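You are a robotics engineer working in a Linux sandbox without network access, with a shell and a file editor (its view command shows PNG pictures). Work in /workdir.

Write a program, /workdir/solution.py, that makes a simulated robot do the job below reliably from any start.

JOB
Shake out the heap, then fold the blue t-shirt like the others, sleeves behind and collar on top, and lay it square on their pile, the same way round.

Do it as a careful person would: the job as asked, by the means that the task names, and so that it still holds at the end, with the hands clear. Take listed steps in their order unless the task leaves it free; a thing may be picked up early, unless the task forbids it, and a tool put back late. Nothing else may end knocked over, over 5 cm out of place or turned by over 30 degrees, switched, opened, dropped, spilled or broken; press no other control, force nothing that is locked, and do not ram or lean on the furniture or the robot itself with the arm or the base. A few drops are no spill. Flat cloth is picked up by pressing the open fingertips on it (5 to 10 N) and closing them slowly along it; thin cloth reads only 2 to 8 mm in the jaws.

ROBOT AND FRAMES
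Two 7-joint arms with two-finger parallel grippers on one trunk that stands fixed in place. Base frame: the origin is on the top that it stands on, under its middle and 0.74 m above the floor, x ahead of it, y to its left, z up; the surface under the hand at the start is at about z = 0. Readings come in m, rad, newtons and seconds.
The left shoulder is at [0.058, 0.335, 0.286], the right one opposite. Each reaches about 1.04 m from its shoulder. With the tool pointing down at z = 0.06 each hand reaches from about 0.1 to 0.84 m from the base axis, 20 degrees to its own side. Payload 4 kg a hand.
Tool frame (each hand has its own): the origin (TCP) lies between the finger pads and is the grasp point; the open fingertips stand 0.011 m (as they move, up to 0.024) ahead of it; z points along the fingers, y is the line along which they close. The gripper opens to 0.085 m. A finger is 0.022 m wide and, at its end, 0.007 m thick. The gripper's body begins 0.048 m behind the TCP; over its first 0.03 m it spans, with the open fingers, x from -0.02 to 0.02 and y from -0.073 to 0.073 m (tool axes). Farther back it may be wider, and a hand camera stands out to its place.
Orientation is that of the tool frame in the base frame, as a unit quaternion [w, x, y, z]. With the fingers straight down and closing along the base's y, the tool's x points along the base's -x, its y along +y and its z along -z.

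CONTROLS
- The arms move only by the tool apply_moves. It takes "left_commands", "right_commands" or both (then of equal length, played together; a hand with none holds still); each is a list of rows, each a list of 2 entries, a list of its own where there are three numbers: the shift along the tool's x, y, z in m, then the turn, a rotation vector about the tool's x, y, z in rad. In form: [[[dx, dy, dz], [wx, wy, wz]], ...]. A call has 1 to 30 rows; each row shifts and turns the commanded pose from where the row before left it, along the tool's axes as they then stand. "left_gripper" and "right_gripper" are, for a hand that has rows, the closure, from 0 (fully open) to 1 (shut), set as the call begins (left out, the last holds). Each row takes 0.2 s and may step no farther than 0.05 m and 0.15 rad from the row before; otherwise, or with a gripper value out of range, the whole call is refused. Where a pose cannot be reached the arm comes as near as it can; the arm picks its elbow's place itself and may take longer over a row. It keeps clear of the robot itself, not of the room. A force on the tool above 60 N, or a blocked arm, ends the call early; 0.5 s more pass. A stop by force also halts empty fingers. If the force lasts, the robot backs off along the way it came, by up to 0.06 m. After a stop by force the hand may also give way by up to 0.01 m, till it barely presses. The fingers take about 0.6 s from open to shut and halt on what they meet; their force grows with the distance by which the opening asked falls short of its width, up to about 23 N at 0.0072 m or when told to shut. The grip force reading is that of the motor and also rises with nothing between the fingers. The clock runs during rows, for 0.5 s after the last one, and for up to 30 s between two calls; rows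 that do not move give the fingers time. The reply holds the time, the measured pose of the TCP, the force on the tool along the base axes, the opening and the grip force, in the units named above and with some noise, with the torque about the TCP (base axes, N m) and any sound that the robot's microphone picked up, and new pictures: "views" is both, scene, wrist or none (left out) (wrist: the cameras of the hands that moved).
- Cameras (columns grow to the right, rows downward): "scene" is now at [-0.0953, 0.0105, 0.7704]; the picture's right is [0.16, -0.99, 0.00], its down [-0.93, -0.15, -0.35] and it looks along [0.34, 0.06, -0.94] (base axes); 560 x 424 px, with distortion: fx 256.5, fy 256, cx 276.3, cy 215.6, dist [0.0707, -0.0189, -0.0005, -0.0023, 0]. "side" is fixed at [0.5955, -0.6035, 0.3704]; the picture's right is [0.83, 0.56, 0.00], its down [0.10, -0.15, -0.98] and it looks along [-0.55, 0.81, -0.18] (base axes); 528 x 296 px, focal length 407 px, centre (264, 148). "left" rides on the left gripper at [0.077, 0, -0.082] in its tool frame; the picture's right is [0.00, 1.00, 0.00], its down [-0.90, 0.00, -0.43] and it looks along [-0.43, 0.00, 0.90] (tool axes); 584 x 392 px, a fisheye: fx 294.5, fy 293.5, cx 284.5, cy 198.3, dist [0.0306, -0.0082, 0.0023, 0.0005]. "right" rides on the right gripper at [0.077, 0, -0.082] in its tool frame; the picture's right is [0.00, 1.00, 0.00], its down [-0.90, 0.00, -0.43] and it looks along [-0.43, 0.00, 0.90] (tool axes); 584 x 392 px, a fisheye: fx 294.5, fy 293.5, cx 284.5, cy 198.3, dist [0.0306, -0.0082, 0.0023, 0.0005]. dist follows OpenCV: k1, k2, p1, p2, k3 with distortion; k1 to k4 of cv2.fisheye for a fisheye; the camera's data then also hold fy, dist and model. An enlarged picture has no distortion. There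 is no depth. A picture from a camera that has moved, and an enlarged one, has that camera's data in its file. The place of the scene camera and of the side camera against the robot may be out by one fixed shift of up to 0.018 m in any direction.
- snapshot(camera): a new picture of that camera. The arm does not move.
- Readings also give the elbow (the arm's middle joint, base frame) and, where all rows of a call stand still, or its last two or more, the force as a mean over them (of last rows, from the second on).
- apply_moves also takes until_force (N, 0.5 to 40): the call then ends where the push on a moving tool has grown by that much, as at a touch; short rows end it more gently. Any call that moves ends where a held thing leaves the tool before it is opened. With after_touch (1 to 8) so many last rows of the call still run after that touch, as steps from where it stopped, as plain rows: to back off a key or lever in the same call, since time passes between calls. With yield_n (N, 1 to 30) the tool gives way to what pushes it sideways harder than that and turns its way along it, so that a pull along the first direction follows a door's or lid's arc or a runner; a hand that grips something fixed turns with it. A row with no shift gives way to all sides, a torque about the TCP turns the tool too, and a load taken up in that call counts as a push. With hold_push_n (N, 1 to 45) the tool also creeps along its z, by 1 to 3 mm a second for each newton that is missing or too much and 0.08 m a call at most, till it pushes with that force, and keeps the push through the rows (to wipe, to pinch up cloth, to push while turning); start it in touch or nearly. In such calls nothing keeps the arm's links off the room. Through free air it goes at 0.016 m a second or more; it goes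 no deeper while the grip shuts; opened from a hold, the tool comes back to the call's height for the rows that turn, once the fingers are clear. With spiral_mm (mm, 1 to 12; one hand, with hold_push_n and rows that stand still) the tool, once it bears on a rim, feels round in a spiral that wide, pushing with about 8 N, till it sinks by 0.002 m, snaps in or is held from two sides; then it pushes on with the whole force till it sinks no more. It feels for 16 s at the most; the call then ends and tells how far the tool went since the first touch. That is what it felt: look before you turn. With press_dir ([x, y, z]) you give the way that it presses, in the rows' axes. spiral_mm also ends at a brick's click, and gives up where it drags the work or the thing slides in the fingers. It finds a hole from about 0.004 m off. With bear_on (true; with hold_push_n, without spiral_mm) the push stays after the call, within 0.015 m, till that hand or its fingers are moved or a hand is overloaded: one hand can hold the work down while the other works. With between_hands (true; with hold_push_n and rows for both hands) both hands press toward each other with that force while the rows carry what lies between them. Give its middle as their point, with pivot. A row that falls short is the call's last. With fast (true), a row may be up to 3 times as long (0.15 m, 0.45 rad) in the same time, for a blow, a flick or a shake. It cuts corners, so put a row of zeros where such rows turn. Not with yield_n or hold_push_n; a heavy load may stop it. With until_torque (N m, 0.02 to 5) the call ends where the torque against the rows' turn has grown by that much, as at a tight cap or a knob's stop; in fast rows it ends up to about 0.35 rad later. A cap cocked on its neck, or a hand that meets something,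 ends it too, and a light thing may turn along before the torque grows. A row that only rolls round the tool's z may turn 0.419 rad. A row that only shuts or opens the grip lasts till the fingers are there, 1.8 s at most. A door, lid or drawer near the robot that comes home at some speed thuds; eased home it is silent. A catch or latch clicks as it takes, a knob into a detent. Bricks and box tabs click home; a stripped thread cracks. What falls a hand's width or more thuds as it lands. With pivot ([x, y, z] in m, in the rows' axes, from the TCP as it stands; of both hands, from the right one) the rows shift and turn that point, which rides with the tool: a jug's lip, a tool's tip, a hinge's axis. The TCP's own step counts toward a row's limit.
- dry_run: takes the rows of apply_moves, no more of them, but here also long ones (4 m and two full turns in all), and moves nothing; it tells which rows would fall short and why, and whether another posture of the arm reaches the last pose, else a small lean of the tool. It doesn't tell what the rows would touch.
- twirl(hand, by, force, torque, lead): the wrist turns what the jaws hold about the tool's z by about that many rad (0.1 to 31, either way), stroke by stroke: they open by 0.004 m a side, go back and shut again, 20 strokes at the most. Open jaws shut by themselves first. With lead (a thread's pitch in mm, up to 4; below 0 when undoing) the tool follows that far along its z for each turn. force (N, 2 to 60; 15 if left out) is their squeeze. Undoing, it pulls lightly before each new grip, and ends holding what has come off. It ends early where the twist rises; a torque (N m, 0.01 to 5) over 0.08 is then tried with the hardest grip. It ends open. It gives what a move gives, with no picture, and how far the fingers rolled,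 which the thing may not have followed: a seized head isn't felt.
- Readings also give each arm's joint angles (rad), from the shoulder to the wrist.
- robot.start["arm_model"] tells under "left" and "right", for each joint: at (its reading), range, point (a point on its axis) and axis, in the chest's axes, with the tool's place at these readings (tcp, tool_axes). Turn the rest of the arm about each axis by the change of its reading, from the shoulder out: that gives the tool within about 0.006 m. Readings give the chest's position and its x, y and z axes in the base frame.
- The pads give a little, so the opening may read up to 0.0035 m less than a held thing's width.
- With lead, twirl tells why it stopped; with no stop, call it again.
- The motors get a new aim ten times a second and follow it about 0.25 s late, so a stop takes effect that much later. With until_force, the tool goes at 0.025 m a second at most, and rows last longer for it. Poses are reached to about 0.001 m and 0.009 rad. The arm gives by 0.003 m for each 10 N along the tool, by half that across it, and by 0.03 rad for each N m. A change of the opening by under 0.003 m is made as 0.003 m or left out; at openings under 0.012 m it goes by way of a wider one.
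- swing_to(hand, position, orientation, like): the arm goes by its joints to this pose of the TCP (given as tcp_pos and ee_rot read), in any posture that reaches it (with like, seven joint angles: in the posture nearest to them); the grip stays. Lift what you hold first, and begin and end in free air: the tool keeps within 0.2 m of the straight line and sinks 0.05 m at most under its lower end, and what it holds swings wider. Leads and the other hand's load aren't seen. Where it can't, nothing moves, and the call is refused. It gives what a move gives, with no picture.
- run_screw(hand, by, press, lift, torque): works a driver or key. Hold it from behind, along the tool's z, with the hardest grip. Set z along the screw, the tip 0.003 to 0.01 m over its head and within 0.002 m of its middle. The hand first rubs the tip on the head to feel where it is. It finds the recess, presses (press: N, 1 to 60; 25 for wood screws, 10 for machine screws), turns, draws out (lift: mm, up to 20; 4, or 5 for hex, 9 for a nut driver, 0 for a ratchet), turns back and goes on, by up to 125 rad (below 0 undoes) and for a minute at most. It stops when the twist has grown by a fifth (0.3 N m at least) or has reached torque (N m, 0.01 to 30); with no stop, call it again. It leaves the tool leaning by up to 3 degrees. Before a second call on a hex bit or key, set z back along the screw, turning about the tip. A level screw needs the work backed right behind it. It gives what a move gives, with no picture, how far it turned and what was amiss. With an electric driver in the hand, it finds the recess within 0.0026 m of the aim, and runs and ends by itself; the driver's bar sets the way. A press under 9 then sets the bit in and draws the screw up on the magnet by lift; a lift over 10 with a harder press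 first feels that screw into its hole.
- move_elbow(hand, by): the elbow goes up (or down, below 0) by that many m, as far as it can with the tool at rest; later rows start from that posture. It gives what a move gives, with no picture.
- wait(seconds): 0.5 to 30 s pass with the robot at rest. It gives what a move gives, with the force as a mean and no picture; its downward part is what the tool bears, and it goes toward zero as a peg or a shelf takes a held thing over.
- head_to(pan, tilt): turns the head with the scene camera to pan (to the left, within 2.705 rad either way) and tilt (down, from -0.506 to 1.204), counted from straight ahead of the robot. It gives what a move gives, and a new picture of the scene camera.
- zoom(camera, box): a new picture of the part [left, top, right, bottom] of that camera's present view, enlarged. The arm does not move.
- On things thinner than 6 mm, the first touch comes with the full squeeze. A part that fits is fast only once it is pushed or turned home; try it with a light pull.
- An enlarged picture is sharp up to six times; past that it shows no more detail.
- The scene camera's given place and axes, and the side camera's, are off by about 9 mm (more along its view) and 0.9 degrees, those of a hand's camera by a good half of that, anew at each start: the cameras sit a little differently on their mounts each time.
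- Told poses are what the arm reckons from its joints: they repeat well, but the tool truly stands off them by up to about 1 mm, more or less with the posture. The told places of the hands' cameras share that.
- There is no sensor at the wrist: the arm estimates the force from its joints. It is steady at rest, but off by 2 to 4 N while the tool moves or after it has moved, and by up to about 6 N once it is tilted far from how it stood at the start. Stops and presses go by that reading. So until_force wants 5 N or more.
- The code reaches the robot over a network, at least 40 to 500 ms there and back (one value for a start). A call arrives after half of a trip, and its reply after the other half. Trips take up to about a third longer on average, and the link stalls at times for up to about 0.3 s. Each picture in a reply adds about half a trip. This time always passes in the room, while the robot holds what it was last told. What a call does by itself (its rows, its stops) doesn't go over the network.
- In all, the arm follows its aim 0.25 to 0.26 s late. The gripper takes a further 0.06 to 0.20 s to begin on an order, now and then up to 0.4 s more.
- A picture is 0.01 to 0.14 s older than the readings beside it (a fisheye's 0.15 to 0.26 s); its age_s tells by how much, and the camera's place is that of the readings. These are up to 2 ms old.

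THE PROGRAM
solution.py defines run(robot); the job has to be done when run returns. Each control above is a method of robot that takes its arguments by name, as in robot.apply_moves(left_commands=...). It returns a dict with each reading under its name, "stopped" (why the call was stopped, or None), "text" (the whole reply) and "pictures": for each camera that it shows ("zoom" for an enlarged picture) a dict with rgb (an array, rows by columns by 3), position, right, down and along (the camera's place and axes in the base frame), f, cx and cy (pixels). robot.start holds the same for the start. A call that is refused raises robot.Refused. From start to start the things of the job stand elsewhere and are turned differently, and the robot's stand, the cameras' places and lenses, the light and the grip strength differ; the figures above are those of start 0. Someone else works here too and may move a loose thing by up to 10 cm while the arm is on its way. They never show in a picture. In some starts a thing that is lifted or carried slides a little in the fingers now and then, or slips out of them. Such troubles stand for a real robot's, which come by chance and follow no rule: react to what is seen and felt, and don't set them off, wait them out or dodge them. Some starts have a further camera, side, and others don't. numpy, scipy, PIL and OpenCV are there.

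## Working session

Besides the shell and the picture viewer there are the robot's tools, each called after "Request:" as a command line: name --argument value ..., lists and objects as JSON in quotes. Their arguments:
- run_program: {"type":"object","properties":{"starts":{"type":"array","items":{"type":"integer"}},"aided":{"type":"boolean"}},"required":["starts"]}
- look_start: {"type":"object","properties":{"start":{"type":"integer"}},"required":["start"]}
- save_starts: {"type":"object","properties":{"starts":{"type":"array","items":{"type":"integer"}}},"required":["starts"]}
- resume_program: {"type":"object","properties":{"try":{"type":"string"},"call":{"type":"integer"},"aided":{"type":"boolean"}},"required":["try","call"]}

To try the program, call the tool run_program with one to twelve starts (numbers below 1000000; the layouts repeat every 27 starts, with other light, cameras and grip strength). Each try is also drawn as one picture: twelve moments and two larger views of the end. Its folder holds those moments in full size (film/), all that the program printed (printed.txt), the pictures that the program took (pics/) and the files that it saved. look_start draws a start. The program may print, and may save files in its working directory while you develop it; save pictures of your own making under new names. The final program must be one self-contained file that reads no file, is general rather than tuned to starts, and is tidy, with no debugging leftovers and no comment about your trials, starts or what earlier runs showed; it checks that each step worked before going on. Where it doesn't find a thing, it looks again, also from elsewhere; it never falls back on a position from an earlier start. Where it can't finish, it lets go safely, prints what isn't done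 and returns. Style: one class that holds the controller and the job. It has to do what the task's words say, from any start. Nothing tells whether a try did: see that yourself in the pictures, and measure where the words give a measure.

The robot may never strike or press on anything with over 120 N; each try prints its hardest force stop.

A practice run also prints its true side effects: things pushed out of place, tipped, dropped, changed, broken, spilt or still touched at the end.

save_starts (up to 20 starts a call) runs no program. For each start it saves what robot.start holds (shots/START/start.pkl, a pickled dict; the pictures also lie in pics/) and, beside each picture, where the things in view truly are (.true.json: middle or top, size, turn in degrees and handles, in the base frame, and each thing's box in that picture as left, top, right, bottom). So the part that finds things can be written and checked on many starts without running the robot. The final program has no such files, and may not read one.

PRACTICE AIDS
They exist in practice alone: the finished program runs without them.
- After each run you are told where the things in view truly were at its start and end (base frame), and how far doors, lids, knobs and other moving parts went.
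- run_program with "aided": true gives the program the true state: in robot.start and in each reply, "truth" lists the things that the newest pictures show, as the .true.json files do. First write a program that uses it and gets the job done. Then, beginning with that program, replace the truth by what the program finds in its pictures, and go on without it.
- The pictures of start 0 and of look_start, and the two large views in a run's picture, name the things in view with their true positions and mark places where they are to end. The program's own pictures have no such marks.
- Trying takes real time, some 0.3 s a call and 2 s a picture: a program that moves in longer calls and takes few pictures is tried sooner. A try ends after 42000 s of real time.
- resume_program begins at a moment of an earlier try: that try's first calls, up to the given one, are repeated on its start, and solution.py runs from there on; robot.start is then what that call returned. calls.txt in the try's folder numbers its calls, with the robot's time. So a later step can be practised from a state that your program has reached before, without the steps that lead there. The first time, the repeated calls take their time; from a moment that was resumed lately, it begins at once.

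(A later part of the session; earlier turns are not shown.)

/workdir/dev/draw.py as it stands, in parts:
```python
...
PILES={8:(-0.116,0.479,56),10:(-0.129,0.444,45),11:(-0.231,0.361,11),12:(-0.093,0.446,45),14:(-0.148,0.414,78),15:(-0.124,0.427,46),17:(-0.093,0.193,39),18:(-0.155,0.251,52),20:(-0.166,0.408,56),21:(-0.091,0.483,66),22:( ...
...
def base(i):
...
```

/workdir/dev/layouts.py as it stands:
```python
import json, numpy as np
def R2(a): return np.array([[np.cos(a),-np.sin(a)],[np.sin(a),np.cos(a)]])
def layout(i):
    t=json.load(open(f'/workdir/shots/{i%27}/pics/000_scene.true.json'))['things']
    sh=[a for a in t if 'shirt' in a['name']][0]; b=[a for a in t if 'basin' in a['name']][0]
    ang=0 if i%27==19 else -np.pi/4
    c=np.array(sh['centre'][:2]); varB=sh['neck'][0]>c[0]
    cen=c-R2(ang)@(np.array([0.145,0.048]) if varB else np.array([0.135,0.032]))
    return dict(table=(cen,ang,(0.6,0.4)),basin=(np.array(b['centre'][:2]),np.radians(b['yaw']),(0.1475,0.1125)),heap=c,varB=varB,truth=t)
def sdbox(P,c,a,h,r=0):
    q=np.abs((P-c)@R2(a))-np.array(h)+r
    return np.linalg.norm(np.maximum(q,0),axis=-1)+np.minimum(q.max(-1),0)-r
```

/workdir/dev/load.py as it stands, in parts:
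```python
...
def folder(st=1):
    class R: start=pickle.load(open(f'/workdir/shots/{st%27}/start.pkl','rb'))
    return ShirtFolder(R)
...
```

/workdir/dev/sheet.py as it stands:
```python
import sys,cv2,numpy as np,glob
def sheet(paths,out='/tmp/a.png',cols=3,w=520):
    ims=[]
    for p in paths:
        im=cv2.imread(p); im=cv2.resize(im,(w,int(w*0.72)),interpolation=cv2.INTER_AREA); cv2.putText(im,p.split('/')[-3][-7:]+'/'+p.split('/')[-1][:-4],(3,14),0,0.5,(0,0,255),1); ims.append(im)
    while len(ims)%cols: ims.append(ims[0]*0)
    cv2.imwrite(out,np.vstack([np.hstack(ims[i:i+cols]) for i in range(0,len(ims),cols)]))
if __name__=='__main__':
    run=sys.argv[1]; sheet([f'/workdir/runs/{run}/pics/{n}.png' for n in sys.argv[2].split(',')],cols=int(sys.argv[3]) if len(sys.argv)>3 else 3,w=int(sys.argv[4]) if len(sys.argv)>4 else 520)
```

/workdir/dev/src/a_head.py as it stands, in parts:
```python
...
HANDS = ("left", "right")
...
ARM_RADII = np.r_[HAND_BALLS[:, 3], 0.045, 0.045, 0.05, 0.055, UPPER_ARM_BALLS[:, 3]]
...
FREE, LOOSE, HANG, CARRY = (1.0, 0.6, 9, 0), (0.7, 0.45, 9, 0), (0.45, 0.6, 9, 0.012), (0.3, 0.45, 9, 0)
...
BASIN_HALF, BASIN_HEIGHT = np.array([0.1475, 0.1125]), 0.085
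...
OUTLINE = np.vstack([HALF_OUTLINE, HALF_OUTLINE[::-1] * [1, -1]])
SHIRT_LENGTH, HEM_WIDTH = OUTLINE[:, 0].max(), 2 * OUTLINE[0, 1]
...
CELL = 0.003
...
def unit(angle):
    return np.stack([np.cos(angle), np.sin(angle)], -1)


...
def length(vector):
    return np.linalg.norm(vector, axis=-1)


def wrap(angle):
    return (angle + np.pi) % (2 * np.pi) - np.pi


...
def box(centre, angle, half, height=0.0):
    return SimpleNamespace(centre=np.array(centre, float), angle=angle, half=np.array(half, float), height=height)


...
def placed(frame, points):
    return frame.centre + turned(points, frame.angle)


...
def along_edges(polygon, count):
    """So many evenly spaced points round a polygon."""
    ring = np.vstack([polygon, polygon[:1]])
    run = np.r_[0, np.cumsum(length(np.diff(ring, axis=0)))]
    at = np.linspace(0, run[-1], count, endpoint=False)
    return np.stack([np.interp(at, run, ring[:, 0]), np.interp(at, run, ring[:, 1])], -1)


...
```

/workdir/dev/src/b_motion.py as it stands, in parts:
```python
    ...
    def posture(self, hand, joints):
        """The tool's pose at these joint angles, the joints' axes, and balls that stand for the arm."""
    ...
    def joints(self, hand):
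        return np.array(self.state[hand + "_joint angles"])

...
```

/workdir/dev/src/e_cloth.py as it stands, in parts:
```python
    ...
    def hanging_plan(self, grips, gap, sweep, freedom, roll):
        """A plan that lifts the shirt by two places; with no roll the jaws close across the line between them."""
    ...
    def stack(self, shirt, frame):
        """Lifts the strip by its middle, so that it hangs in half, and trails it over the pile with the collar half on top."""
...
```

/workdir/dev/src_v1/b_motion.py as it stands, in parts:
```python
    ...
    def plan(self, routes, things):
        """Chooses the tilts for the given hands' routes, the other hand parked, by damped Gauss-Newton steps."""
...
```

View /tmp/a.png

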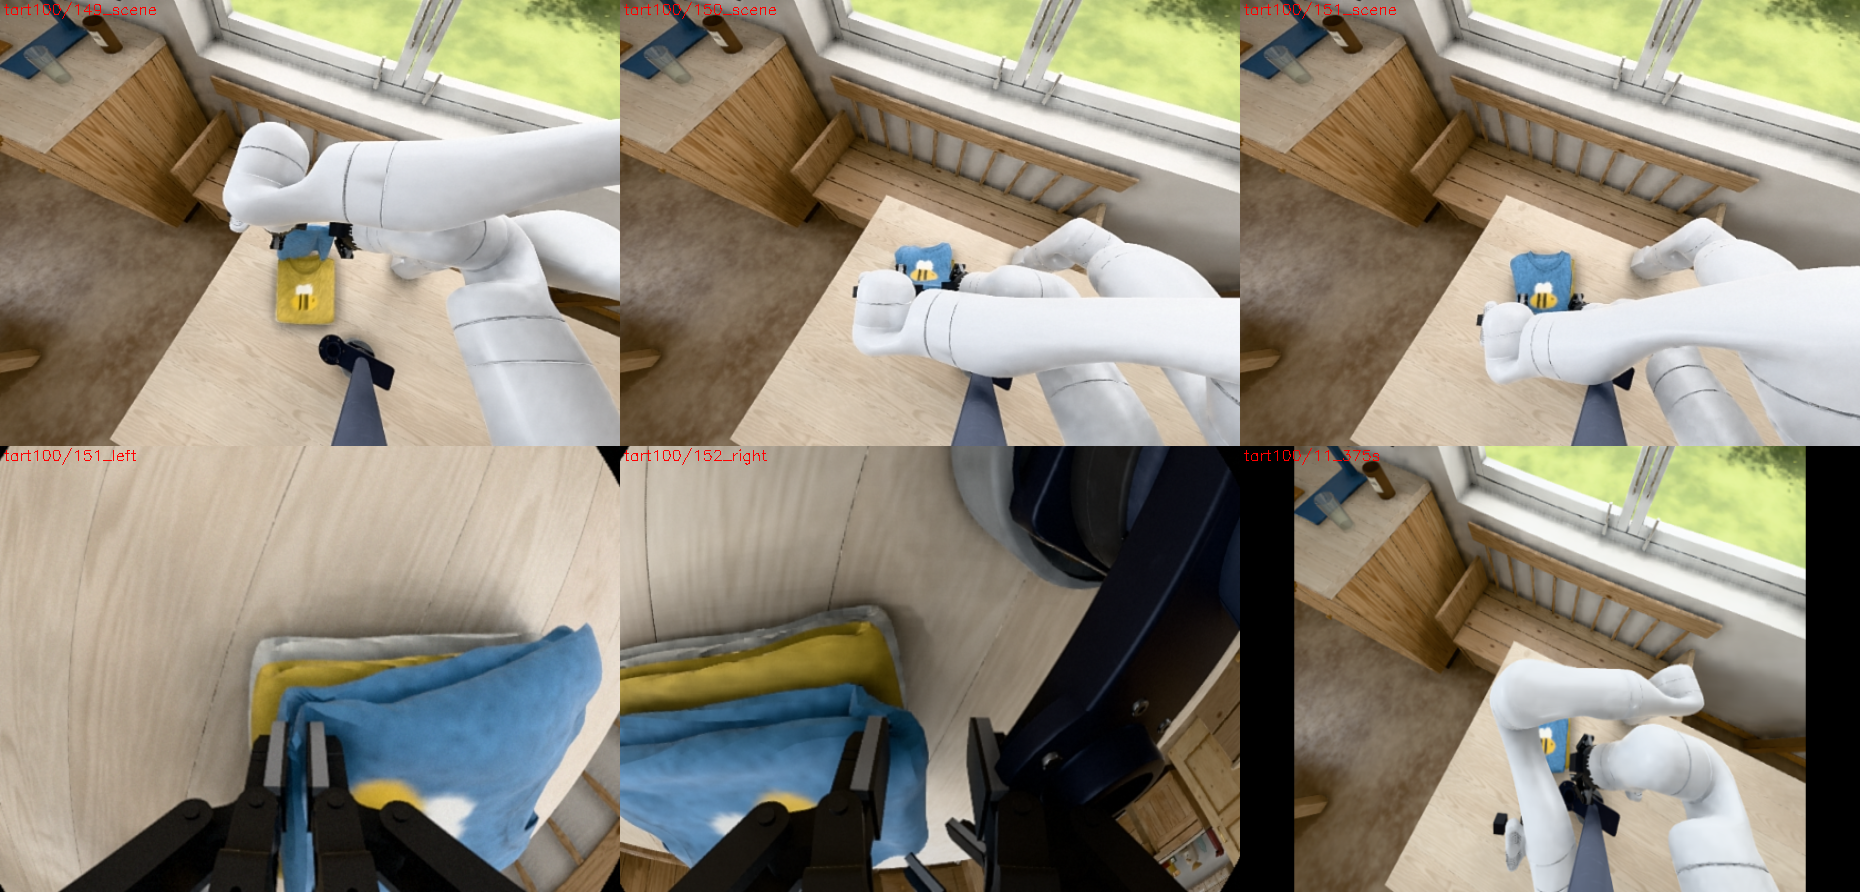

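View /workdir/runs/012_start100/film.png

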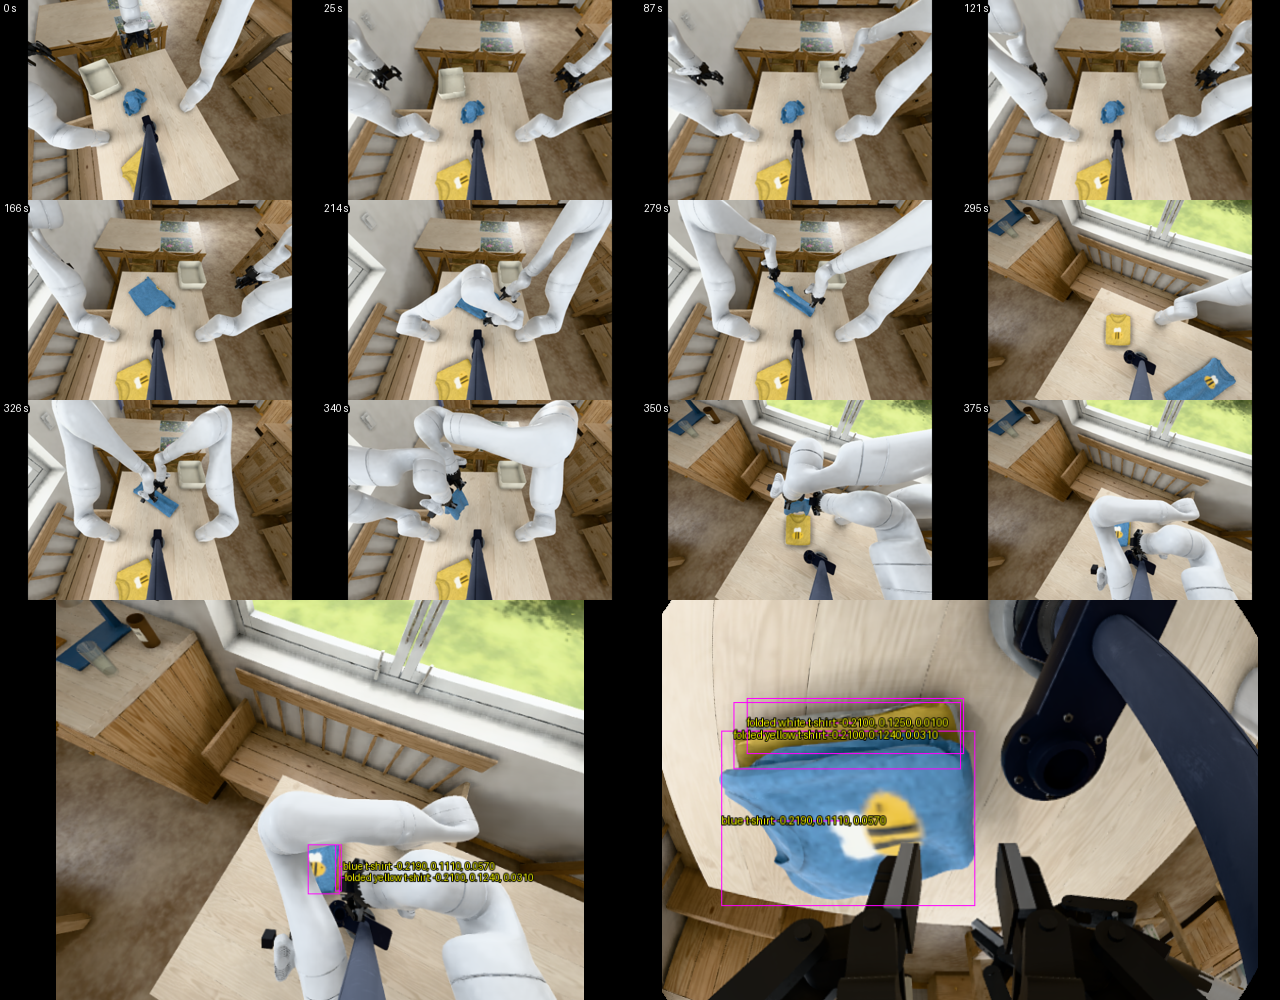

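```bash
cd /workdir/dev; cat > t_room2.py <<'EOF'
from draw import *
for i in range(27):
    L=layout(i); c,a,h=L['table']; b=L['basin']
    print(i,'table',c.round(3),round(np.degrees(a)),'basin',b[0].round(2),round(np.degrees(b[1])),'heap',L['heap'].round(2),PILES.get(i))
ims=[base(i) for i in range(27)]+[base(0)]
cv2.imwrite('/tmp/a.png',cv2.resize(np.vstack([np.hstack(ims[i:i+7]) for i in range(0,28,7)]),None,fx=0.72,fy=0.72,interpolation=cv2.INTER_AREA))
EOF
python3 t_room2.py
```

```text
0 table [0.036 0.177] -45 basin [0.52 0.06] -48 heap [0.15 0.1 ] (-0.156, 0.427, 14)
1 table [0.106 0.106] -45 basin [ 0.58 -0.01] -43 heap [0.22 0.03] (-0.128, 0.451, 43)
2 table [0.036 0.177] -45 basin [0.52 0.02] -52 heap [0.17 0.11] (-0.12, 0.454, 40)
3 table [ 0.071 -0.071] -45 basin [ 0.53 -0.19] -36 heap [ 0.21 -0.14] (-0.17, 0.233, 60)
4 table [0.106 0.106] -45 basin [ 0.56 -0.03] -42 heap [0.24 0.04] (-0.103, 0.446, 16)
5 table [ 0.106 -0.035] -45 basin [ 0.6  -0.17] -49 heap [ 0.22 -0.11] (-0.187, 0.243, 29)
6 table [ 0.036 -0.106] -45 basin [ 0.51 -0.25] -35 heap [ 0.15 -0.18] (-0.262, 0.166, 42)
7 table [ 0.142 -0.141] -45 basin [ 0.61 -0.28] -55 heap [ 0.26 -0.21] (-0.113, 0.171, 22)
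8 table [0.106 0.106] -45 basin [ 0.57 -0.04] -55 heap [0.22 0.03] (-0.116, 0.479, 56)
9 table [ 0.106 -0.035] -45 basin [ 0.58 -0.2 ] -54 heap [ 0.22 -0.11] (-0.131, 0.165, 80)
10 table [0.106 0.106] -45 basin [ 0.57 -0.05] -32 heap [0.22 0.03] (-0.129, 0.444, 45)
11 table [0.036 0.106] -45 basin [ 0.51 -0.02] -44 heap [0.15 0.03] (-0.231, 0.361, 11)
12 table [0.106 0.106] -45 basin [ 0.57 -0.01] -52 heap [0.24 0.04] (-0.093, 0.446, 45)
13 table [ 0.036 -0.035] -45 basin [ 0.5  -0.19] -58 heap [ 0.17 -0.1 ] (-0.251, 0.255, 25)
14 table [0.106 0.106] -45 basin [ 0.59 -0.06] -47 heap [0.22 0.03] (-0.148, 0.414, 78)
15 table [0.036 0.106] -45 basin [ 0.5  -0.01] -38 heap [0.17 0.04] (-0.124, 0.427, 46)
16 table [ 0.071 -0.   ] -45 basin [ 0.55 -0.15] -34 heap [ 0.19 -0.07] (-0.189, 0.276, 52)
17 table [ 0.106 -0.035] -45 basin [ 0.57 -0.18] -34 heap [ 0.24 -0.1 ] (-0.093, 0.193, 39)
18 table [ 0.106 -0.035] -45 basin [ 0.57 -0.17] -40 heap [ 0.22 -0.11] (-0.155, 0.251, 52)
19 table [0.1 0. ] 0 basin [0.53 0.24] 10 heap [0.24 0.05] (-0.229, 0.112, 113)
20 table [0.036 0.177] -45 basin [0.51 0.02] -39 heap [0.15 0.1 ] (-0.166, 0.408, 56)
21 table [0.106 0.106] -45 basin [ 0.57 -0.02] -48 heap [0.24 0.04] (-0.091, 0.483, 66)
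22 table [0.036 0.106] -45 basin [ 0.51 -0.01] -41 heap [0.17 0.04] (-0.202, 0.333, 36)
23 table [0.106 0.106] -45 basin [ 0.61 -0.04] -46 heap [0.24 0.04] None
24 table [ 0.177 -0.106] -45 basin [ 0.64 -0.24] -55 heap [ 0.3  -0.18] (-0.096, 0.179, 24)
25 table [0.036 0.106] -45 basin [ 0.52 -0.02] -41 heap [0.17 0.04] (-0.171, 0.402, 73)
26 table [ 0.071 -0.07 ] -45 basin [ 0.54 -0.2 ] -44 heap [ 0.19 -0.14] None
```

View /tmp/a.png

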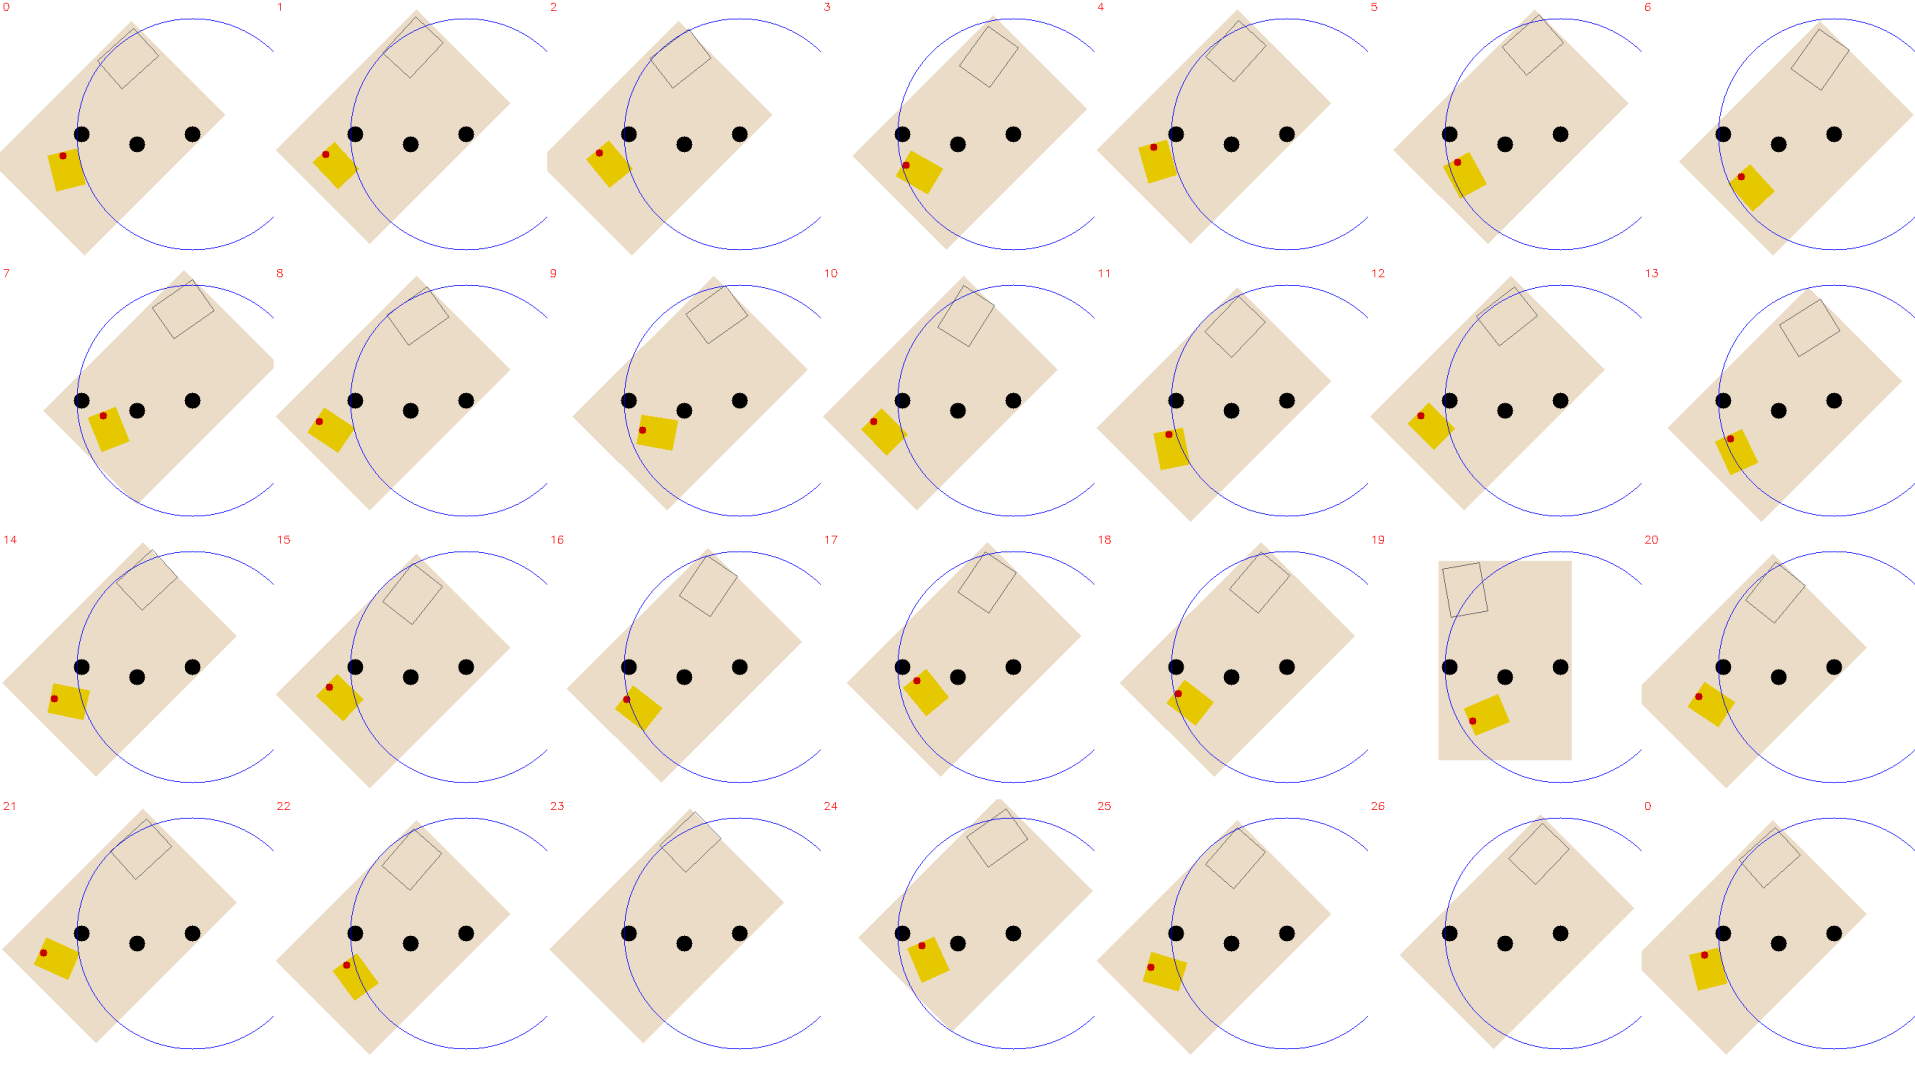

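```bash
cd /workdir/dev; cp -r src src_v3; cat > t_ease.py <<'EOF'
from load import *
import sys
def setq(f,Q):
    s=dict(f.state)
    for h,q in Q.items():
        a=f.posture(h,q); x=Rotation.from_matrix(a.axes).as_quat(); s[h+'_joint angles']=q; s[h+'_tcp_pos']=a.tcp; s[h+'_ee_rot']=np.roll(x,1)
    f.state=s
class Stop(Exception): pass
def grab(f,fn,*a):
    got=[]
    def stop(plan,*x,**k): got.append(plan); raise Stop
    f.follow=f.pinch=stop
    try: fn(*a)
    except Stop: pass
    return got[0]
def gaps(f,plan):
    A=plan.arms; D=length(A['left'].balls[:,:,None]-A['right'].balls[:,None])-ARM_RADII[:,None]-ARM_RADII
    B=min((length(A[h].balls[:,:18,None]-f.body[:,:3])-ARM_RADII[:18,None]-f.body[:,3]).min() for h in HANDS)
    return min(D[:,18:].min(),D[:,:,18:].min()),B
def fake(f,poly):
    steps=np.arange(-0.78,0.78+CELL/2,CELL); places=np.stack(np.meshgrid(steps,steps),-1)
    m=np.zeros(places.shape[:2],np.uint8); cv2.fillPoly(m,[np.round((poly+0.78)/CELL).astype(np.int32)],1)
    return SimpleNamespace(points=places[m>0],rim=along_edges(poly,300))
if __name__=='__main__':
  f=folder(1); f.basin=box((2,2),0,BASIN_HALF,0.085); f.pile=box((-0.128,0.451),0.75,(0.11,0.089),0.04); f.middle=np.array([0.36,0.03]); f.tucked=set()
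  hang=f.hanging_plan(np.array([[0.25,0.13],[0.25,-0.13]]),0.038,0.004,CARRY,np.pi/2)
  for ang in eval(sys.argv[1]):
    a=np.radians(ang)
    for cx,cy in [(0.31,0.04),(0.31,-0.06),(0.36,0.1),(0.36,0.03),(0.36,-0.06),(0.36,-0.14),(0.42,0.03),(0.42,-0.06),(0.42,-0.14)]:
        place=np.array([cx,cy])-0.215*unit(a); o=[]
        for front in (0,np.pi):
            if abs(wrap(a-front))>1.8: continue
            setq(f,{h:hang.arms[h].joints[-1] for h in HANDS})
            p=grab(f,f.lay_out,[(0,place,-unit(a),wrap(a-front))],SHIRT_LENGTH-0.02,CARRY,f.HEM_LEAN); o.append('lay%d %3.0f %.3f %.3f'%(front>0,p.cost,*gaps(f,p)))
        for side in (1,-1):
            fr=box(place,a,(0,0)); fr.spread=(side,); p=grab(f,f.tuck,fake(f,placed(fr,OUTLINE)),fr); o.append('tuck %3.0f %.3f %.3f'%(p.cost,*gaps(f,p)))
        print(ang,(cx,cy),' | '.join(o),flush=True)
EOF
export OMP_NUM_THREADS=1 OPENBLAS_NUM_THREADS=1; (python3 t_ease.py "[22,45,60,100]" > /tmp/e1 & python3 t_ease.py "[70,82,90,110]" > /tmp/e2; wait); cat /tmp/e1 /tmp/e2 | sort -n -s -k1,1
```

```text
22 (0.31, 0.04) lay0  90 0.216 0.007 | tuck  17 0.030 0.011 | tuck  21 0.181 0.010
22 (0.31, -0.06) lay0 156 0.008 -0.002 | tuck  36 0.101 0.009 | tuck  27 0.260 0.019
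22 (0.36, 0.1) lay0  48 0.186 0.011 | tuck  13 0.012 0.017 | tuck  15 0.139 0.072
22 (0.36, 0.03) lay0  69 0.174 0.009 | tuck  13 0.049 0.033 | tuck  17 0.205 0.055
22 (0.36, -0.06) lay0  82 0.011 0.008 | tuck  16 0.133 0.011 | tuck  21 0.266 0.052
22 (0.36, -0.14) lay0  55 0.024 0.012 | tuck  18 0.208 0.024 | tuck  27 0.281 0.069
22 (0.42, 0.03) lay0  49 0.153 0.010 | tuck  12 0.068 0.075 | tuck  17 0.219 0.108
22 (0.42, -0.06) lay0  51 0.023 0.011 | tuck  13 0.145 0.057 | tuck  19 0.274 0.104
22 (0.42, -0.14) lay0  45 0.010 0.012 | tuck  16 0.214 0.075 | tuck  26 0.299 0.110
45 (0.31, 0.04) lay0  80 0.012 0.007 | tuck  43 0.015 0.009 | tuck  15 0.247 0.019
45 (0.31, -0.06) lay0  44 0.012 0.012 | tuck  22 0.229 0.012 | tuck  18 0.330 0.082
45 (0.36, 0.1) lay0  67 0.195 0.008 | tuck  14 0.087 0.025 | tuck  13 0.213 0.056
45 (0.36, 0.03) lay0  45 0.012 0.010 | tuck  20 0.161 0.011 | tuck  14 0.271 0.058
45 (0.36, -0.06) lay0  41 0.010 0.012 | tuck  19 0.228 0.033 | tuck  16 0.338 0.101
45 (0.36, -0.14) lay0  41 0.012 0.011 | tuck  25 0.266 0.067 | tuck  19 0.335 0.068
45 (0.42, 0.03) lay0  36 0.011 0.018 | tuck  14 0.157 0.049 | tuck  14 0.286 0.111
45 (0.42, -0.06) lay0  37 0.012 0.012 | tuck  16 0.243 0.077 | tuck  16 0.344 0.114
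45 (0.42, -0.14) lay0  45 0.010 0.027 | tuck  22 0.306 0.096 | tuck  19 0.363 0.099
60 (0.31, 0.04) lay0  41 0.012 0.012 | tuck  26 0.243 0.011 | tuck  14 0.280 0.065
60 (0.31, -0.06) lay0  45 0.011 0.011 | tuck  27 0.268 0.041 | tuck  15 0.353 0.074
60 (0.36, 0.1) lay0  51 0.024 0.013 | tuck  18 0.158 0.012 | tuck  11 0.246 0.076
60 (0.36, 0.03) lay0  36 0.012 0.024 | tuck  19 0.218 0.027 | tuck  12 0.308 0.105
60 (0.36, -0.06) lay0  42 0.011 0.021 | tuck  24 0.283 0.093 | tuck  14 0.382 0.094
60 (0.36, -0.14) lay0  63 0.008 0.010 | tuck  33 0.269 0.058 | tuck  15 0.315 0.050
60 (0.42, 0.03) lay0  34 0.012 0.031 | tuck  16 0.234 0.079 | tuck  12 0.332 0.114
60 (0.42, -0.06) lay0  37 0.009 0.027 | tuck  20 0.319 0.114 | tuck  14 0.391 0.114
60 (0.42, -0.14) lay0  44 0.012 0.032 | tuck  24 0.329 0.090 | tuck  16 0.361 0.096
70 (0.31, 0.04) lay0  40 0.012 0.028 | tuck  29 0.250 0.032 | tuck  13 0.305 0.103
70 (0.31, -0.06) lay0  53 0.012 0.012 | tuck  34 0.268 0.068 | tuck  13 0.335 0.063
70 (0.36, 0.1) lay0  36 0.012 0.031 | tuck  20 0.202 0.029 | tuck  11 0.267 0.104
70 (0.36, 0.03) lay0  37 0.010 0.028 | tuck  23 0.273 0.071 | tuck  12 0.330 0.114
70 (0.36, -0.06) lay0  49 0.009 0.031 | tuck  27 0.279 0.087 | tuck  13 0.361 0.089
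70 (0.36, -0.14) lay0  52 0.012 0.011 | tuck  39 0.267 0.051 | tuck  13 0.293 0.050
70 (0.42, 0.03) lay0  32 0.012 0.034 | tuck  19 0.304 0.114 | tuck  12 0.359 0.114
70 (0.42, -0.06) lay0  34 0.010 0.047 | tuck  21 0.336 0.114 | tuck  13 0.400 0.114
70 (0.42, -0.14) lay0  43 0.012 0.041 | tuck  26 0.299 0.088 | tuck  14 0.338 0.107
82 (0.31, 0.04) lay0  39 0.012 0.041 | lay1  69 0.046 0.023 | tuck  36 0.275 0.067 | tuck  12 0.331 0.110
82 (0.31, -0.06) lay0  51 0.011 0.012 | lay1  79 0.097 0.018 | tuck  40 0.281 0.059 | tuck  12 0.313 0.059
82 (0.36, 0.1) lay0  33 0.010 0.039 | lay1  48 0.039 0.072 | tuck  28 0.271 0.083 | tuck  11 0.295 0.114
82 (0.36, 0.03) lay0  33 0.012 0.050 | lay1  56 0.062 0.052 | tuck  28 0.302 0.114 | tuck  11 0.359 0.114
82 (0.36, -0.06) lay0  46 0.012 0.036 | lay1  64 0.117 0.045 | tuck  29 0.287 0.085 | tuck  11 0.337 0.099
82 (0.36, -0.14) lay0  56 0.008 0.031 | lay1  64 0.084 0.046 | tuck  40 0.223 0.062 | tuck  12 0.269 0.079
82 (0.42, 0.03) lay0  31 0.012 0.085 | lay1  49 0.094 0.093 | tuck  20 0.355 0.114 | tuck  12 0.389 0.114
82 (0.42, -0.06) lay0  40 0.012 0.083 | lay1  55 0.138 0.088 | tuck  23 0.363 0.114 | tuck  12 0.374 0.114
82 (0.42, -0.14) lay0  59 0.006 0.076 | lay1  65 0.128 0.095 | tuck  25 0.293 0.106 | tuck  12 0.311 0.114
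90 (0.31, 0.04) lay0  50 0.006 0.062 | lay1  50 0.032 0.050 | tuck  36 0.285 0.079 | tuck  12 0.345 0.093
90 (0.31, -0.06) lay0  51 0.011 0.019 | lay1  63 0.103 0.029 | tuck  41 0.247 0.061 | tuck  12 0.299 0.072
90 (0.36, 0.1) lay0  33 0.012 0.084 | lay1  42 0.025 0.099 | tuck  32 0.284 0.087 | tuck  11 0.311 0.108
90 (0.36, 0.03) lay0  33 0.012 0.087 | lay1  44 0.061 0.087 | tuck  28 0.348 0.111 | tuck  11 0.374 0.114
90 (0.36, -0.06) lay0  48 0.012 0.057 | lay1  52 0.110 0.065 | tuck  30 0.289 0.093 | tuck  11 0.320 0.114
90 (0.36, -0.14) lay0  73 0.004 0.059 | lay1  63 0.120 0.087 | tuck  33 0.232 0.081 | tuck  11 0.251 0.102
90 (0.42, 0.03) lay0  32 0.012 0.114 | lay1  44 0.087 0.114 | tuck  20 0.352 0.114 | tuck  12 0.406 0.114
90 (0.42, -0.06) lay0  40 0.012 0.110 | lay1  52 0.135 0.114 | tuck  21 0.331 0.114 | tuck  11 0.355 0.114
90 (0.42, -0.14) lay0  59 0.009 0.111 | lay1  66 0.152 0.114 | tuck  21 0.265 0.114 | tuck  12 0.292 0.114
100 (0.31, 0.04) lay0  38 0.022 0.086 | lay1  39 0.034 0.082 | tuck  34 0.265 0.084 | tuck  12 0.363 0.086
100 (0.31, -0.06) lay0  45 0.016 0.061 | lay1  43 0.112 0.067 | tuck  39 0.220 0.051 | tuck  12 0.276 0.098
100 (0.36, 0.1) lay0  34 0.045 0.097 | lay1  35 0.027 0.097 | tuck  30 0.294 0.078 | tuck  11 0.335 0.091
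100 (0.36, 0.03) lay0  40 0.035 0.114 | lay1  38 0.055 0.114 | tuck  27 0.312 0.107 | tuck  11 0.382 0.114
100 (0.36, -0.06) lay0  41 0.027 0.104 | lay1  49 0.121 0.114 | tuck  26 0.270 0.092 | tuck  11 0.299 0.114
100 (0.36, -0.14) lay0  58 0.019 0.102 | lay1  60 0.159 0.107 | tuck  24 0.188 0.058 | tuck  10 0.232 0.114
100 (0.42, 0.03) lay0  33 0.045 0.114 | lay1  38 0.082 0.114 | tuck  20 0.349 0.114 | tuck  11 0.402 0.114
100 (0.42, -0.06) lay0  42 0.038 0.114 | lay1  54 0.140 0.114 | tuck  19 0.292 0.114 | tuck  11 0.334 0.114
100 (0.42, -0.14) lay0  56 0.031 0.114 | lay1  65 0.187 0.114 | tuck  17 0.208 0.114 | tuck  11 0.272 0.114
110 (0.31, 0.04) lay1  33 0.061 0.099 | tuck  29 0.241 0.058 | tuck  13 0.355 0.092
110 (0.31, -0.06) lay1  40 0.142 0.104 | tuck  27 0.215 0.012 | tuck  12 0.257 0.079
110 (0.36, 0.1) lay1  39 0.032 0.088 | tuck  27 0.265 0.082 | tuck  13 0.359 0.082
110 (0.36, 0.03) lay1  34 0.075 0.114 | tuck  23 0.273 0.106 | tuck  12 0.361 0.114
110 (0.36, -0.06) lay1  45 0.149 0.114 | tuck  21 0.212 0.047 | tuck  11 0.280 0.114
110 (0.36, -0.14) lay1  57 0.197 0.114 | tuck  18 0.139 0.038 | tuck  10 0.214 0.103
110 (0.42, 0.03) lay1  39 0.092 0.114 | tuck  19 0.303 0.114 | tuck  12 0.371 0.114
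110 (0.42, -0.06) lay1  50 0.162 0.114 | tuck  17 0.232 0.102 | tuck  11 0.308 0.114
110 (0.42, -0.14) lay1  64 0.221 0.114 | tuck  15 0.159 0.097 | tuck  10 0.254 0.114
```

```bash
cd /workdir/runs; grep -n -E "STEP|PLAN|print_shows|STOP" 012_start54/log.txt | cut -c1-170; python3 - <<'EOF'
import re
for st in (54,56,57,58,62,100):
    n=0; out=[]
    import glob,json
    print(st,[ (p.split('/')[-1][:-4]) for p in sorted(glob.glob(f'/workdir/runs/012_start{st}/pics/*scene.png'))][:0])
EOF
ls 012_start54/pics | grep png | tr '\n' ' '
```

```text
19:  PLAN cost 18 strain 2.5 handicap 0 close_ups of 1 0.1s clear {'smooth': 10}
41:  PLAN cost 5 strain 0.0 handicap 0 basin_plan of 13 0.3s clear {'smooth': 5}
59:  PLAN cost 4 strain 0.1 handicap 0 close_ups of 1 0.1s clear {'smooth': 3}
77:  STEP shake_by_ends
78:  PLAN cost 20 strain 1.6 handicap 0 hanging_plan of 2 0.2s clear {'smooth': 11}
113:52 apply_moves[8] hang_up<shake_by_ends<fold_and_stack clock 155.4 real 102/1759 STOP stopped in row 7 (right hand): the force on the tool changed by as much as was a
121:  PLAN cost 21 strain 2.0 handicap -11 lay_out of 5 1.0s clear {'smooth': 12}
146:  STEP shake_by_hem
147:  PLAN cost 36 strain 8.8 handicap 0 hanging_plan of 4 0.5s clear {'rlean': '6@3', 'rfloor': '7@2', 'smooth': 11}
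179:70 apply_moves[7] hang_up<shake_by_hem<fold_and_stack clock 203.2 real 58/2680 STOP stopped in row 3 (left hand): the force on the tool changed by as much as was aske
187:72 snapshot[] picture<print_shows<shake_by_hem clock None real 11/2757 
189:  PLAN cost 73 strain 21.5 handicap 1 lay_out of 5 1.5s clear {'llean': '18@6', 'rlean': '25@6', 'smooth': 19}
219:  STEP shake_by_hem
220:  PLAN cost 14 strain 0.8 handicap 0 hanging_plan of 4 0.6s clear {'smooth': 11}
252:90 apply_moves[7] hang_up<shake_by_hem<fold_and_stack clock 261.7 real 47/3952 STOP stopped in row 3 (left hand): the force on the tool changed by as much as was aske
260:92 snapshot[] picture<print_shows<shake_by_hem clock None real 12/4023 
262:  PLAN cost 100 strain 23.7 handicap 1 lay_out of 5 1.0s clear {'llean': '16@7', 'rlean': '44@7', 'ryaw': '8@7', 'rroll': '5@6', 'smooth': 19}
295:  STEP shake_by_hem
296:  PLAN cost 25 strain 10.0 handicap 0 hanging_plan of 4 0.4s clear {'smooth': 12}
331:111 apply_moves[6] hang_up<shake_by_hem<fold_and_stack clock 317.4 real 81/5206 STOP stopped in row 6 (right hand): the force on the tool changed by as much as was as
339:113 snapshot[] picture<print_shows<shake_by_hem clock None real 11/5281 
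341:  PLAN cost 104 strain 18.5 handicap 1 lay_out of 5 0.9s clear {'llean': '13@7', 'rlean': '46@6', 'ryaw': '9@3', 'rroll': '5@6', 'smooth': 21}
370:  STEP shake_by_hem
371:  PLAN cost 5 strain 0.2 handicap 0 hanging_plan of 4 0.4s clear {'smooth': 5}
401:131 apply_moves[6] hang_up<shake_by_hem<fold_and_stack clock 382.9 real 39/6135 STOP stopped in row 3 (left hand): the force on the tool changed by as much as was ask
409:133 snapshot[] picture<print_shows<shake_by_hem clock None real 9/6191 
411:  PLAN cost 51 strain 10.8 handicap 1 lay_out of 5 1.1s clear {'llean': '11@7', 'rlean': '13@7', 'smooth': 18}
442:  STEP shake_by_hem
443:  PLAN cost 13 strain 1.0 handicap 0 hanging_plan of 4 0.3s clear {'smooth': 10}
474:151 apply_moves[6] hang_up<shake_by_hem<fold_and_stack clock 443.0 real 117/7384 STOP stopped in row 3 (left hand): the force on the tool changed by as much as was as
482:153 snapshot[] picture<print_shows<shake_by_hem clock None real 17/7535 
484:  PLAN cost 48 strain 12.9 handicap 1 lay_out of 5 1.1s clear {'llean': '11@7', 'rlean': '14@7', 'smooth': 17}
54 []
56 []
57 []
58 []
62 []
100 []
000_left.png 000_right.png 000_scene.png 000_side.png 006_scene.png 007_scene.png 008_scene.png 009_scene.png 010_zoom.png 011_scene.png 012_scene.png 013_zoom.png 021_left.png 022_right.png 026_left.png 027_right.png 030_scene.png 041_scene.png 042_zoom.png 049_left.png 051_right.png 053_scene.png 059_scene.png 070_left.png 070_right.png 070_scene.png 071_left.png 071_right.png 071_scene.png 072_left.png 072_right.png 072_scene.png 075_scene.png 076_zoom.png 081_scene.png 090_scene.png 091_left.png 091_right.png 091_scene.png 092_left.png 092_right.png 092_scene.png 093_left.png 093_right.png 093_scene.png 094_left.png 094_right.png 094_scene.png 097_scene.png 098_zoom.png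 103_scene.png 112_scene.png 113_left.png 113_right.png 113_scene.png 114_left.png 114_right.png 114_scene.png 115_left.png 115_right.png 115_scene.png 116_left.png 116_right.png 116_scene.png 119_scene.png 120_zoom.png 124_scene.png 134_scene.png 135_left.png 135_right.png 135_scene.png 136_left.png 136_right.png 136_scene.png 137_left.png 137_right.png 137_scene.png 138_left.png 138_right.png 138_scene.png 141_scene.png 142_zoom.png 147_scene.png 155_scene.png 156_left.png 156_right.png 156_scene.png 157_left.png 157_right.png 157_scene.png 158_left.png 158_right.png 158_scene.png 159_left.png 159_right.png 159_scene.png 162_scene.png 163_zoom.png 167_scene.png 175_scene.png 176_left.png 176_right.png 176_scene.png 177_left.png 177_right.png 177_scene.png 178_left.png 178_right.png 178_scene.png 179_left.png 179_right.png 179_scene.png 
```

```bash
cd /workdir/dev; python3 sheet.py 012_start54 090_scene,112_scene,134_scene,155_scene,175_scene,113_scene,114_scene,115_scene 4 470; sed -n '219,295p' ../runs/012_start54/log.txt | cut -c1-190 | sed -n '28,70p'
```

```text
     T ([[0.218, -0.084, 0.286], [0.373, 0.008, 0.266], [0.435, 0.087, 0.009], [0.162, -0.099, 0.001]], [0.269, 0.099, 0.002], 0.34, 0.292)
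89 apply_moves[9] follow<follow<hang_up clock 260.0 real 100/3905 
     l tip [0.3335, 0.188, 0.4661] yaw/lean [3.09, -0.05, 0.18] F [0.8, -1.2, -1.0] gap 0.0032 29.5 [0.5, -0.1, 0.1, 1.4, -0.1, 1.8, -0.3]
     r tip [0.3365, -0.063, 0.4653] yaw/lean [6.19, -0.28, -0.2] F [-0.6, 1.7, 0.6] gap 0.0055 18.4 [0.7, -0.1, -0.1, 1.4, 0.0, 1.5, 2.2]
     T ([[0.307, -0.069, 0.487], [0.308, 0.193, 0.475], [0.282, 0.209, 0.19], [0.378, -0.066, 0.2]], [0.309, 0.054, 0.123], 0.17, 0.495)
  MISS 0.006 drift 0.29 {'left': [0.5, -0.1, 0.2, 1.4, -0.1, 1.8, -0.3], 'right': [1.0, -0.1, 0.1, 1.4, 0.1, 1.5, 2.2]}
90 apply_moves[7] hang_up<shake_by_hem<fold_and_stack clock 261.7 real 47/3952 STOP stopped in row 3 (left hand): the force on the tool changed by as much as was asked; the commanded pose no
     l tip [0.3332, 0.1963, 0.4649] yaw/lean [3.09, -0.04, 0.19] F [0.4, -4.6, 0.5] gap 0.0035 29.7 [0.5, -0.1, 0.2, 1.4, -0.2, 1.8, -0.3]
     r tip [0.3349, -0.0707, 0.4638] yaw/lean [6.2, -0.27, -0.21] F [-0.4, 5.6, -0.9] gap 0.0061 18.9 [0.7, -0.1, -0.1, 1.4, 0.0, 1.5, 2.3]
     T ([[0.305, -0.077, 0.485], [0.308, 0.201, 0.475], [0.298, 0.212, 0.185], [0.361, -0.087, 0.196]], [0.311, 0.054, 0.123], 0.18, 0.494)
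91 apply_moves[8] hang_up<shake_by_hem<fold_and_stack clock 264.2 real 59/4011 
     l tip [0.3335, 0.1887, 0.465] yaw/lean [3.09, -0.05, 0.18] F [0.3, -3.8, -1.4] gap 0.0032 29.7 [0.5, -0.1, 0.1, 1.4, -0.2, 1.7, -0.3]
     r tip [0.336, -0.0639, 0.4646] yaw/lean [6.19, -0.27, -0.21] F [0.3, 2.3, -0.3] gap 0.0061 18.6 [0.7, -0.1, -0.1, 1.4, 0.0, 1.5, 2.2]
     T ([[0.306, -0.07, 0.486], [0.308, 0.194, 0.475], [0.287, 0.231, 0.189], [0.367, -0.04, 0.195]], [0.305, 0.053, 0.118], 0.17, 0.495)
92 snapshot[] picture<print_shows<shake_by_hem clock None real 12/4023 
     T ([[0.307, -0.07, 0.486], [0.308, 0.193, 0.475], [0.32, 0.202, 0.186], [0.36, -0.066, 0.191]], [0.345, 0.051, 0.12], 0.16, 0.495)
  PLAN cost 100 strain 23.7 handicap 1 lay_out of 5 1.0s clear {'llean': '16@7', 'rlean': '44@7', 'ryaw': '8@7', 'rroll': '5@6', 'smooth': 19}
93 apply_moves[8] follow<follow<lay_out clock 268.3 real 128/4152 
     l tip [0.2536, 0.3073, 0.4585] yaw/lean [3.94, -0.03, -0.01] F [2.0, -0.4, -0.6] gap 0.0032 30.3 [0.3, -0.3, 0.1, 1.5, 0.0, 1.9, -1.0]
     r tip [0.4396, 0.1415, 0.4579] yaw/lean [6.98, -0.4, -0.18] F [-1.9, 1.2, 0.2] gap 0.0055 18.3 [0.9, 0.5, -0.4, 0.8, 0.4, 1.5, 2.8]
     T ([[0.415, 0.121, 0.476], [0.235, 0.289, 0.47], [0.195, 0.299, 0.182], [0.468, 0.184, 0.188]], [0.351, 0.222, 0.11], 0.16, 0.485)
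94 apply_moves[8] follow<follow<lay_out clock 271.3 real 123/4276 
     l tip [0.2229, 0.3018, 0.3664] yaw/lean [4.51, 0.04, 0.09] F [3.1, -1.9, -0.6] gap 0.0032 30.1 [0.1, -0.3, 0.1, 1.9, -0.1, 1.7, -1.4]
     r tip [0.4733, 0.2664, 0.3646] yaw/lean [7.27, -0.41, -0.41] F [-3.5, 0.9, 0.1] gap 0.0055 17.8 [0.8, 0.6, -0.4, 1.0, 0.5, 1.0, 2.9]
     T ([[0.455, 0.238, 0.377], [0.22, 0.277, 0.381], [0.18, 0.24, 0.095], [0.487, 0.247, 0.082]], [0.337, 0.228, 0.019], 0.22, 0.392)
95 apply_moves[8] follow<follow<lay_out clock 274.4 real 98/4374 
     l tip [0.1958, 0.0923, 0.1764] yaw/lean [4.46, 0.23, 0.07] F [1.7, -0.4, -0.4] gap 0.0032 29.8 [0.4, 0.2, -0.4, 2.1, -0.2, 1.0, -2.0]
     r tip [0.4459, 0.0557, 0.177] yaw/lean [7.55, -0.44, -0.15] F [-2.1, 1.8, 0.0] gap 0.0055 17.9 [0.7, 0.4, -0.3, 1.8, 0.7, 0.6, 2.9]
     T ([[0.431, 0.031, 0.199], [0.194, 0.068, 0.191], [0.181, 0.183, 0.001], [0.479, 0.189, 0.021]], [0.341, 0.244, 0.002], 0.43, 0.207)
96 apply_moves[8] follow<follow<lay_out clock 278.8 real 159/4533 
     l tip [0.1703, -0.1083, 0.0121] yaw/lean [4.53, 0.03, -0.21] F [4.2, 0.4, -0.5] gap 0.0032 29.6 [1.5, 0.8, 0.3, 1.6, -0.2, 1.0, -2.5]
     r tip [0.419, -0.1458, 0.0132] yaw/lean [7.63, -0.22, 0.18] F [-1.8, 1.6, 0.2] gap 0.0052 29.7 [0.5, 0.7, -0.3, 2.1, 1.0, 0.6, 2.9]
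     T ([[0.409, -0.161, 0.045], [0.168, -0.136, 0.018], [0.183, 0.121, 0.001], [0.469, 0.081, 0.016]], [0.357, 0.177, 0.002], 0.68, 0.049)
  MISS 0.003 drift 0.42 {'left': [1.3, 0.8, -0.1, 1.6, 0.1, 0.9, -2.8], 'right': [0.5, 0.7, -0.2, 2.1, 0.9, 0.5, 2.9]}
97 apply_moves[5] follow<follow<let_go clock 281.7 real 138/4671 
     l tip [0.1619, -0.1398, 0.0245] yaw/lean [4.5, -0.07, -0.07] F [-0.5, 0.9, -1.0] gap 0.0203 0.1 [1.6, 0.8, 0.3, 1.7, -0.2, 0.8, -2.6]
     r tip [0.4153, -0.1725, 0.0241] yaw/lean [7.46, -0.17, 0.26] F [0.8, 0.9, -0.4] gap 0.02 0.6 [0.4, 0.7, -0.3, 2.0, 0.9, 0.7, 2.8]
     T ([[0.402, -0.191, 0.049], [0.172, -0.152, 0.002], [0.183, 0.121, 0.001], [0.469, 0.08, 0.016]], [0.358, 0.176, 0.002], 0.7, 0.052)
  MISS 0.002 drift 0.40 {'left': [1.4, 0.8, -0.1, 1.6, 0.2, 0.8, -2.9], 'right': [0.5, 0.7, -0.2, 2.0, 0.8, 0.7, 2.9]}
98 apply_moves[24] follow<follow<let_go clock 288.1 real 60/4731 
     l tip [0.3283, 0.5412, 0.2261] yaw/lean [6.3, -0.04, -0.03] F [-0.9, -0.1, -1.2] gap 0.0203 0.0 [0.3, 0.2, 1.1, 2.0, -0.2, 1.1, -2.3]
     r tip [0.3296, -0.5409, 0.2295] yaw/lean [5.21, -0.17, 0.16] F [1.6, 1.0, -1.3] gap 0.02 0.0 [-0.5, -0.0, 0.1, 2.1, 0.0, 0.8, 2.7]
     T ([[0.404, -0.194, 0.042], [0.172, -0.151, 0.002], [0.183, 0.121, 0.001], [0.469, 0.08, 0.016]], [0.358, 0.176, 0.002], 0.7, 0.049)
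```

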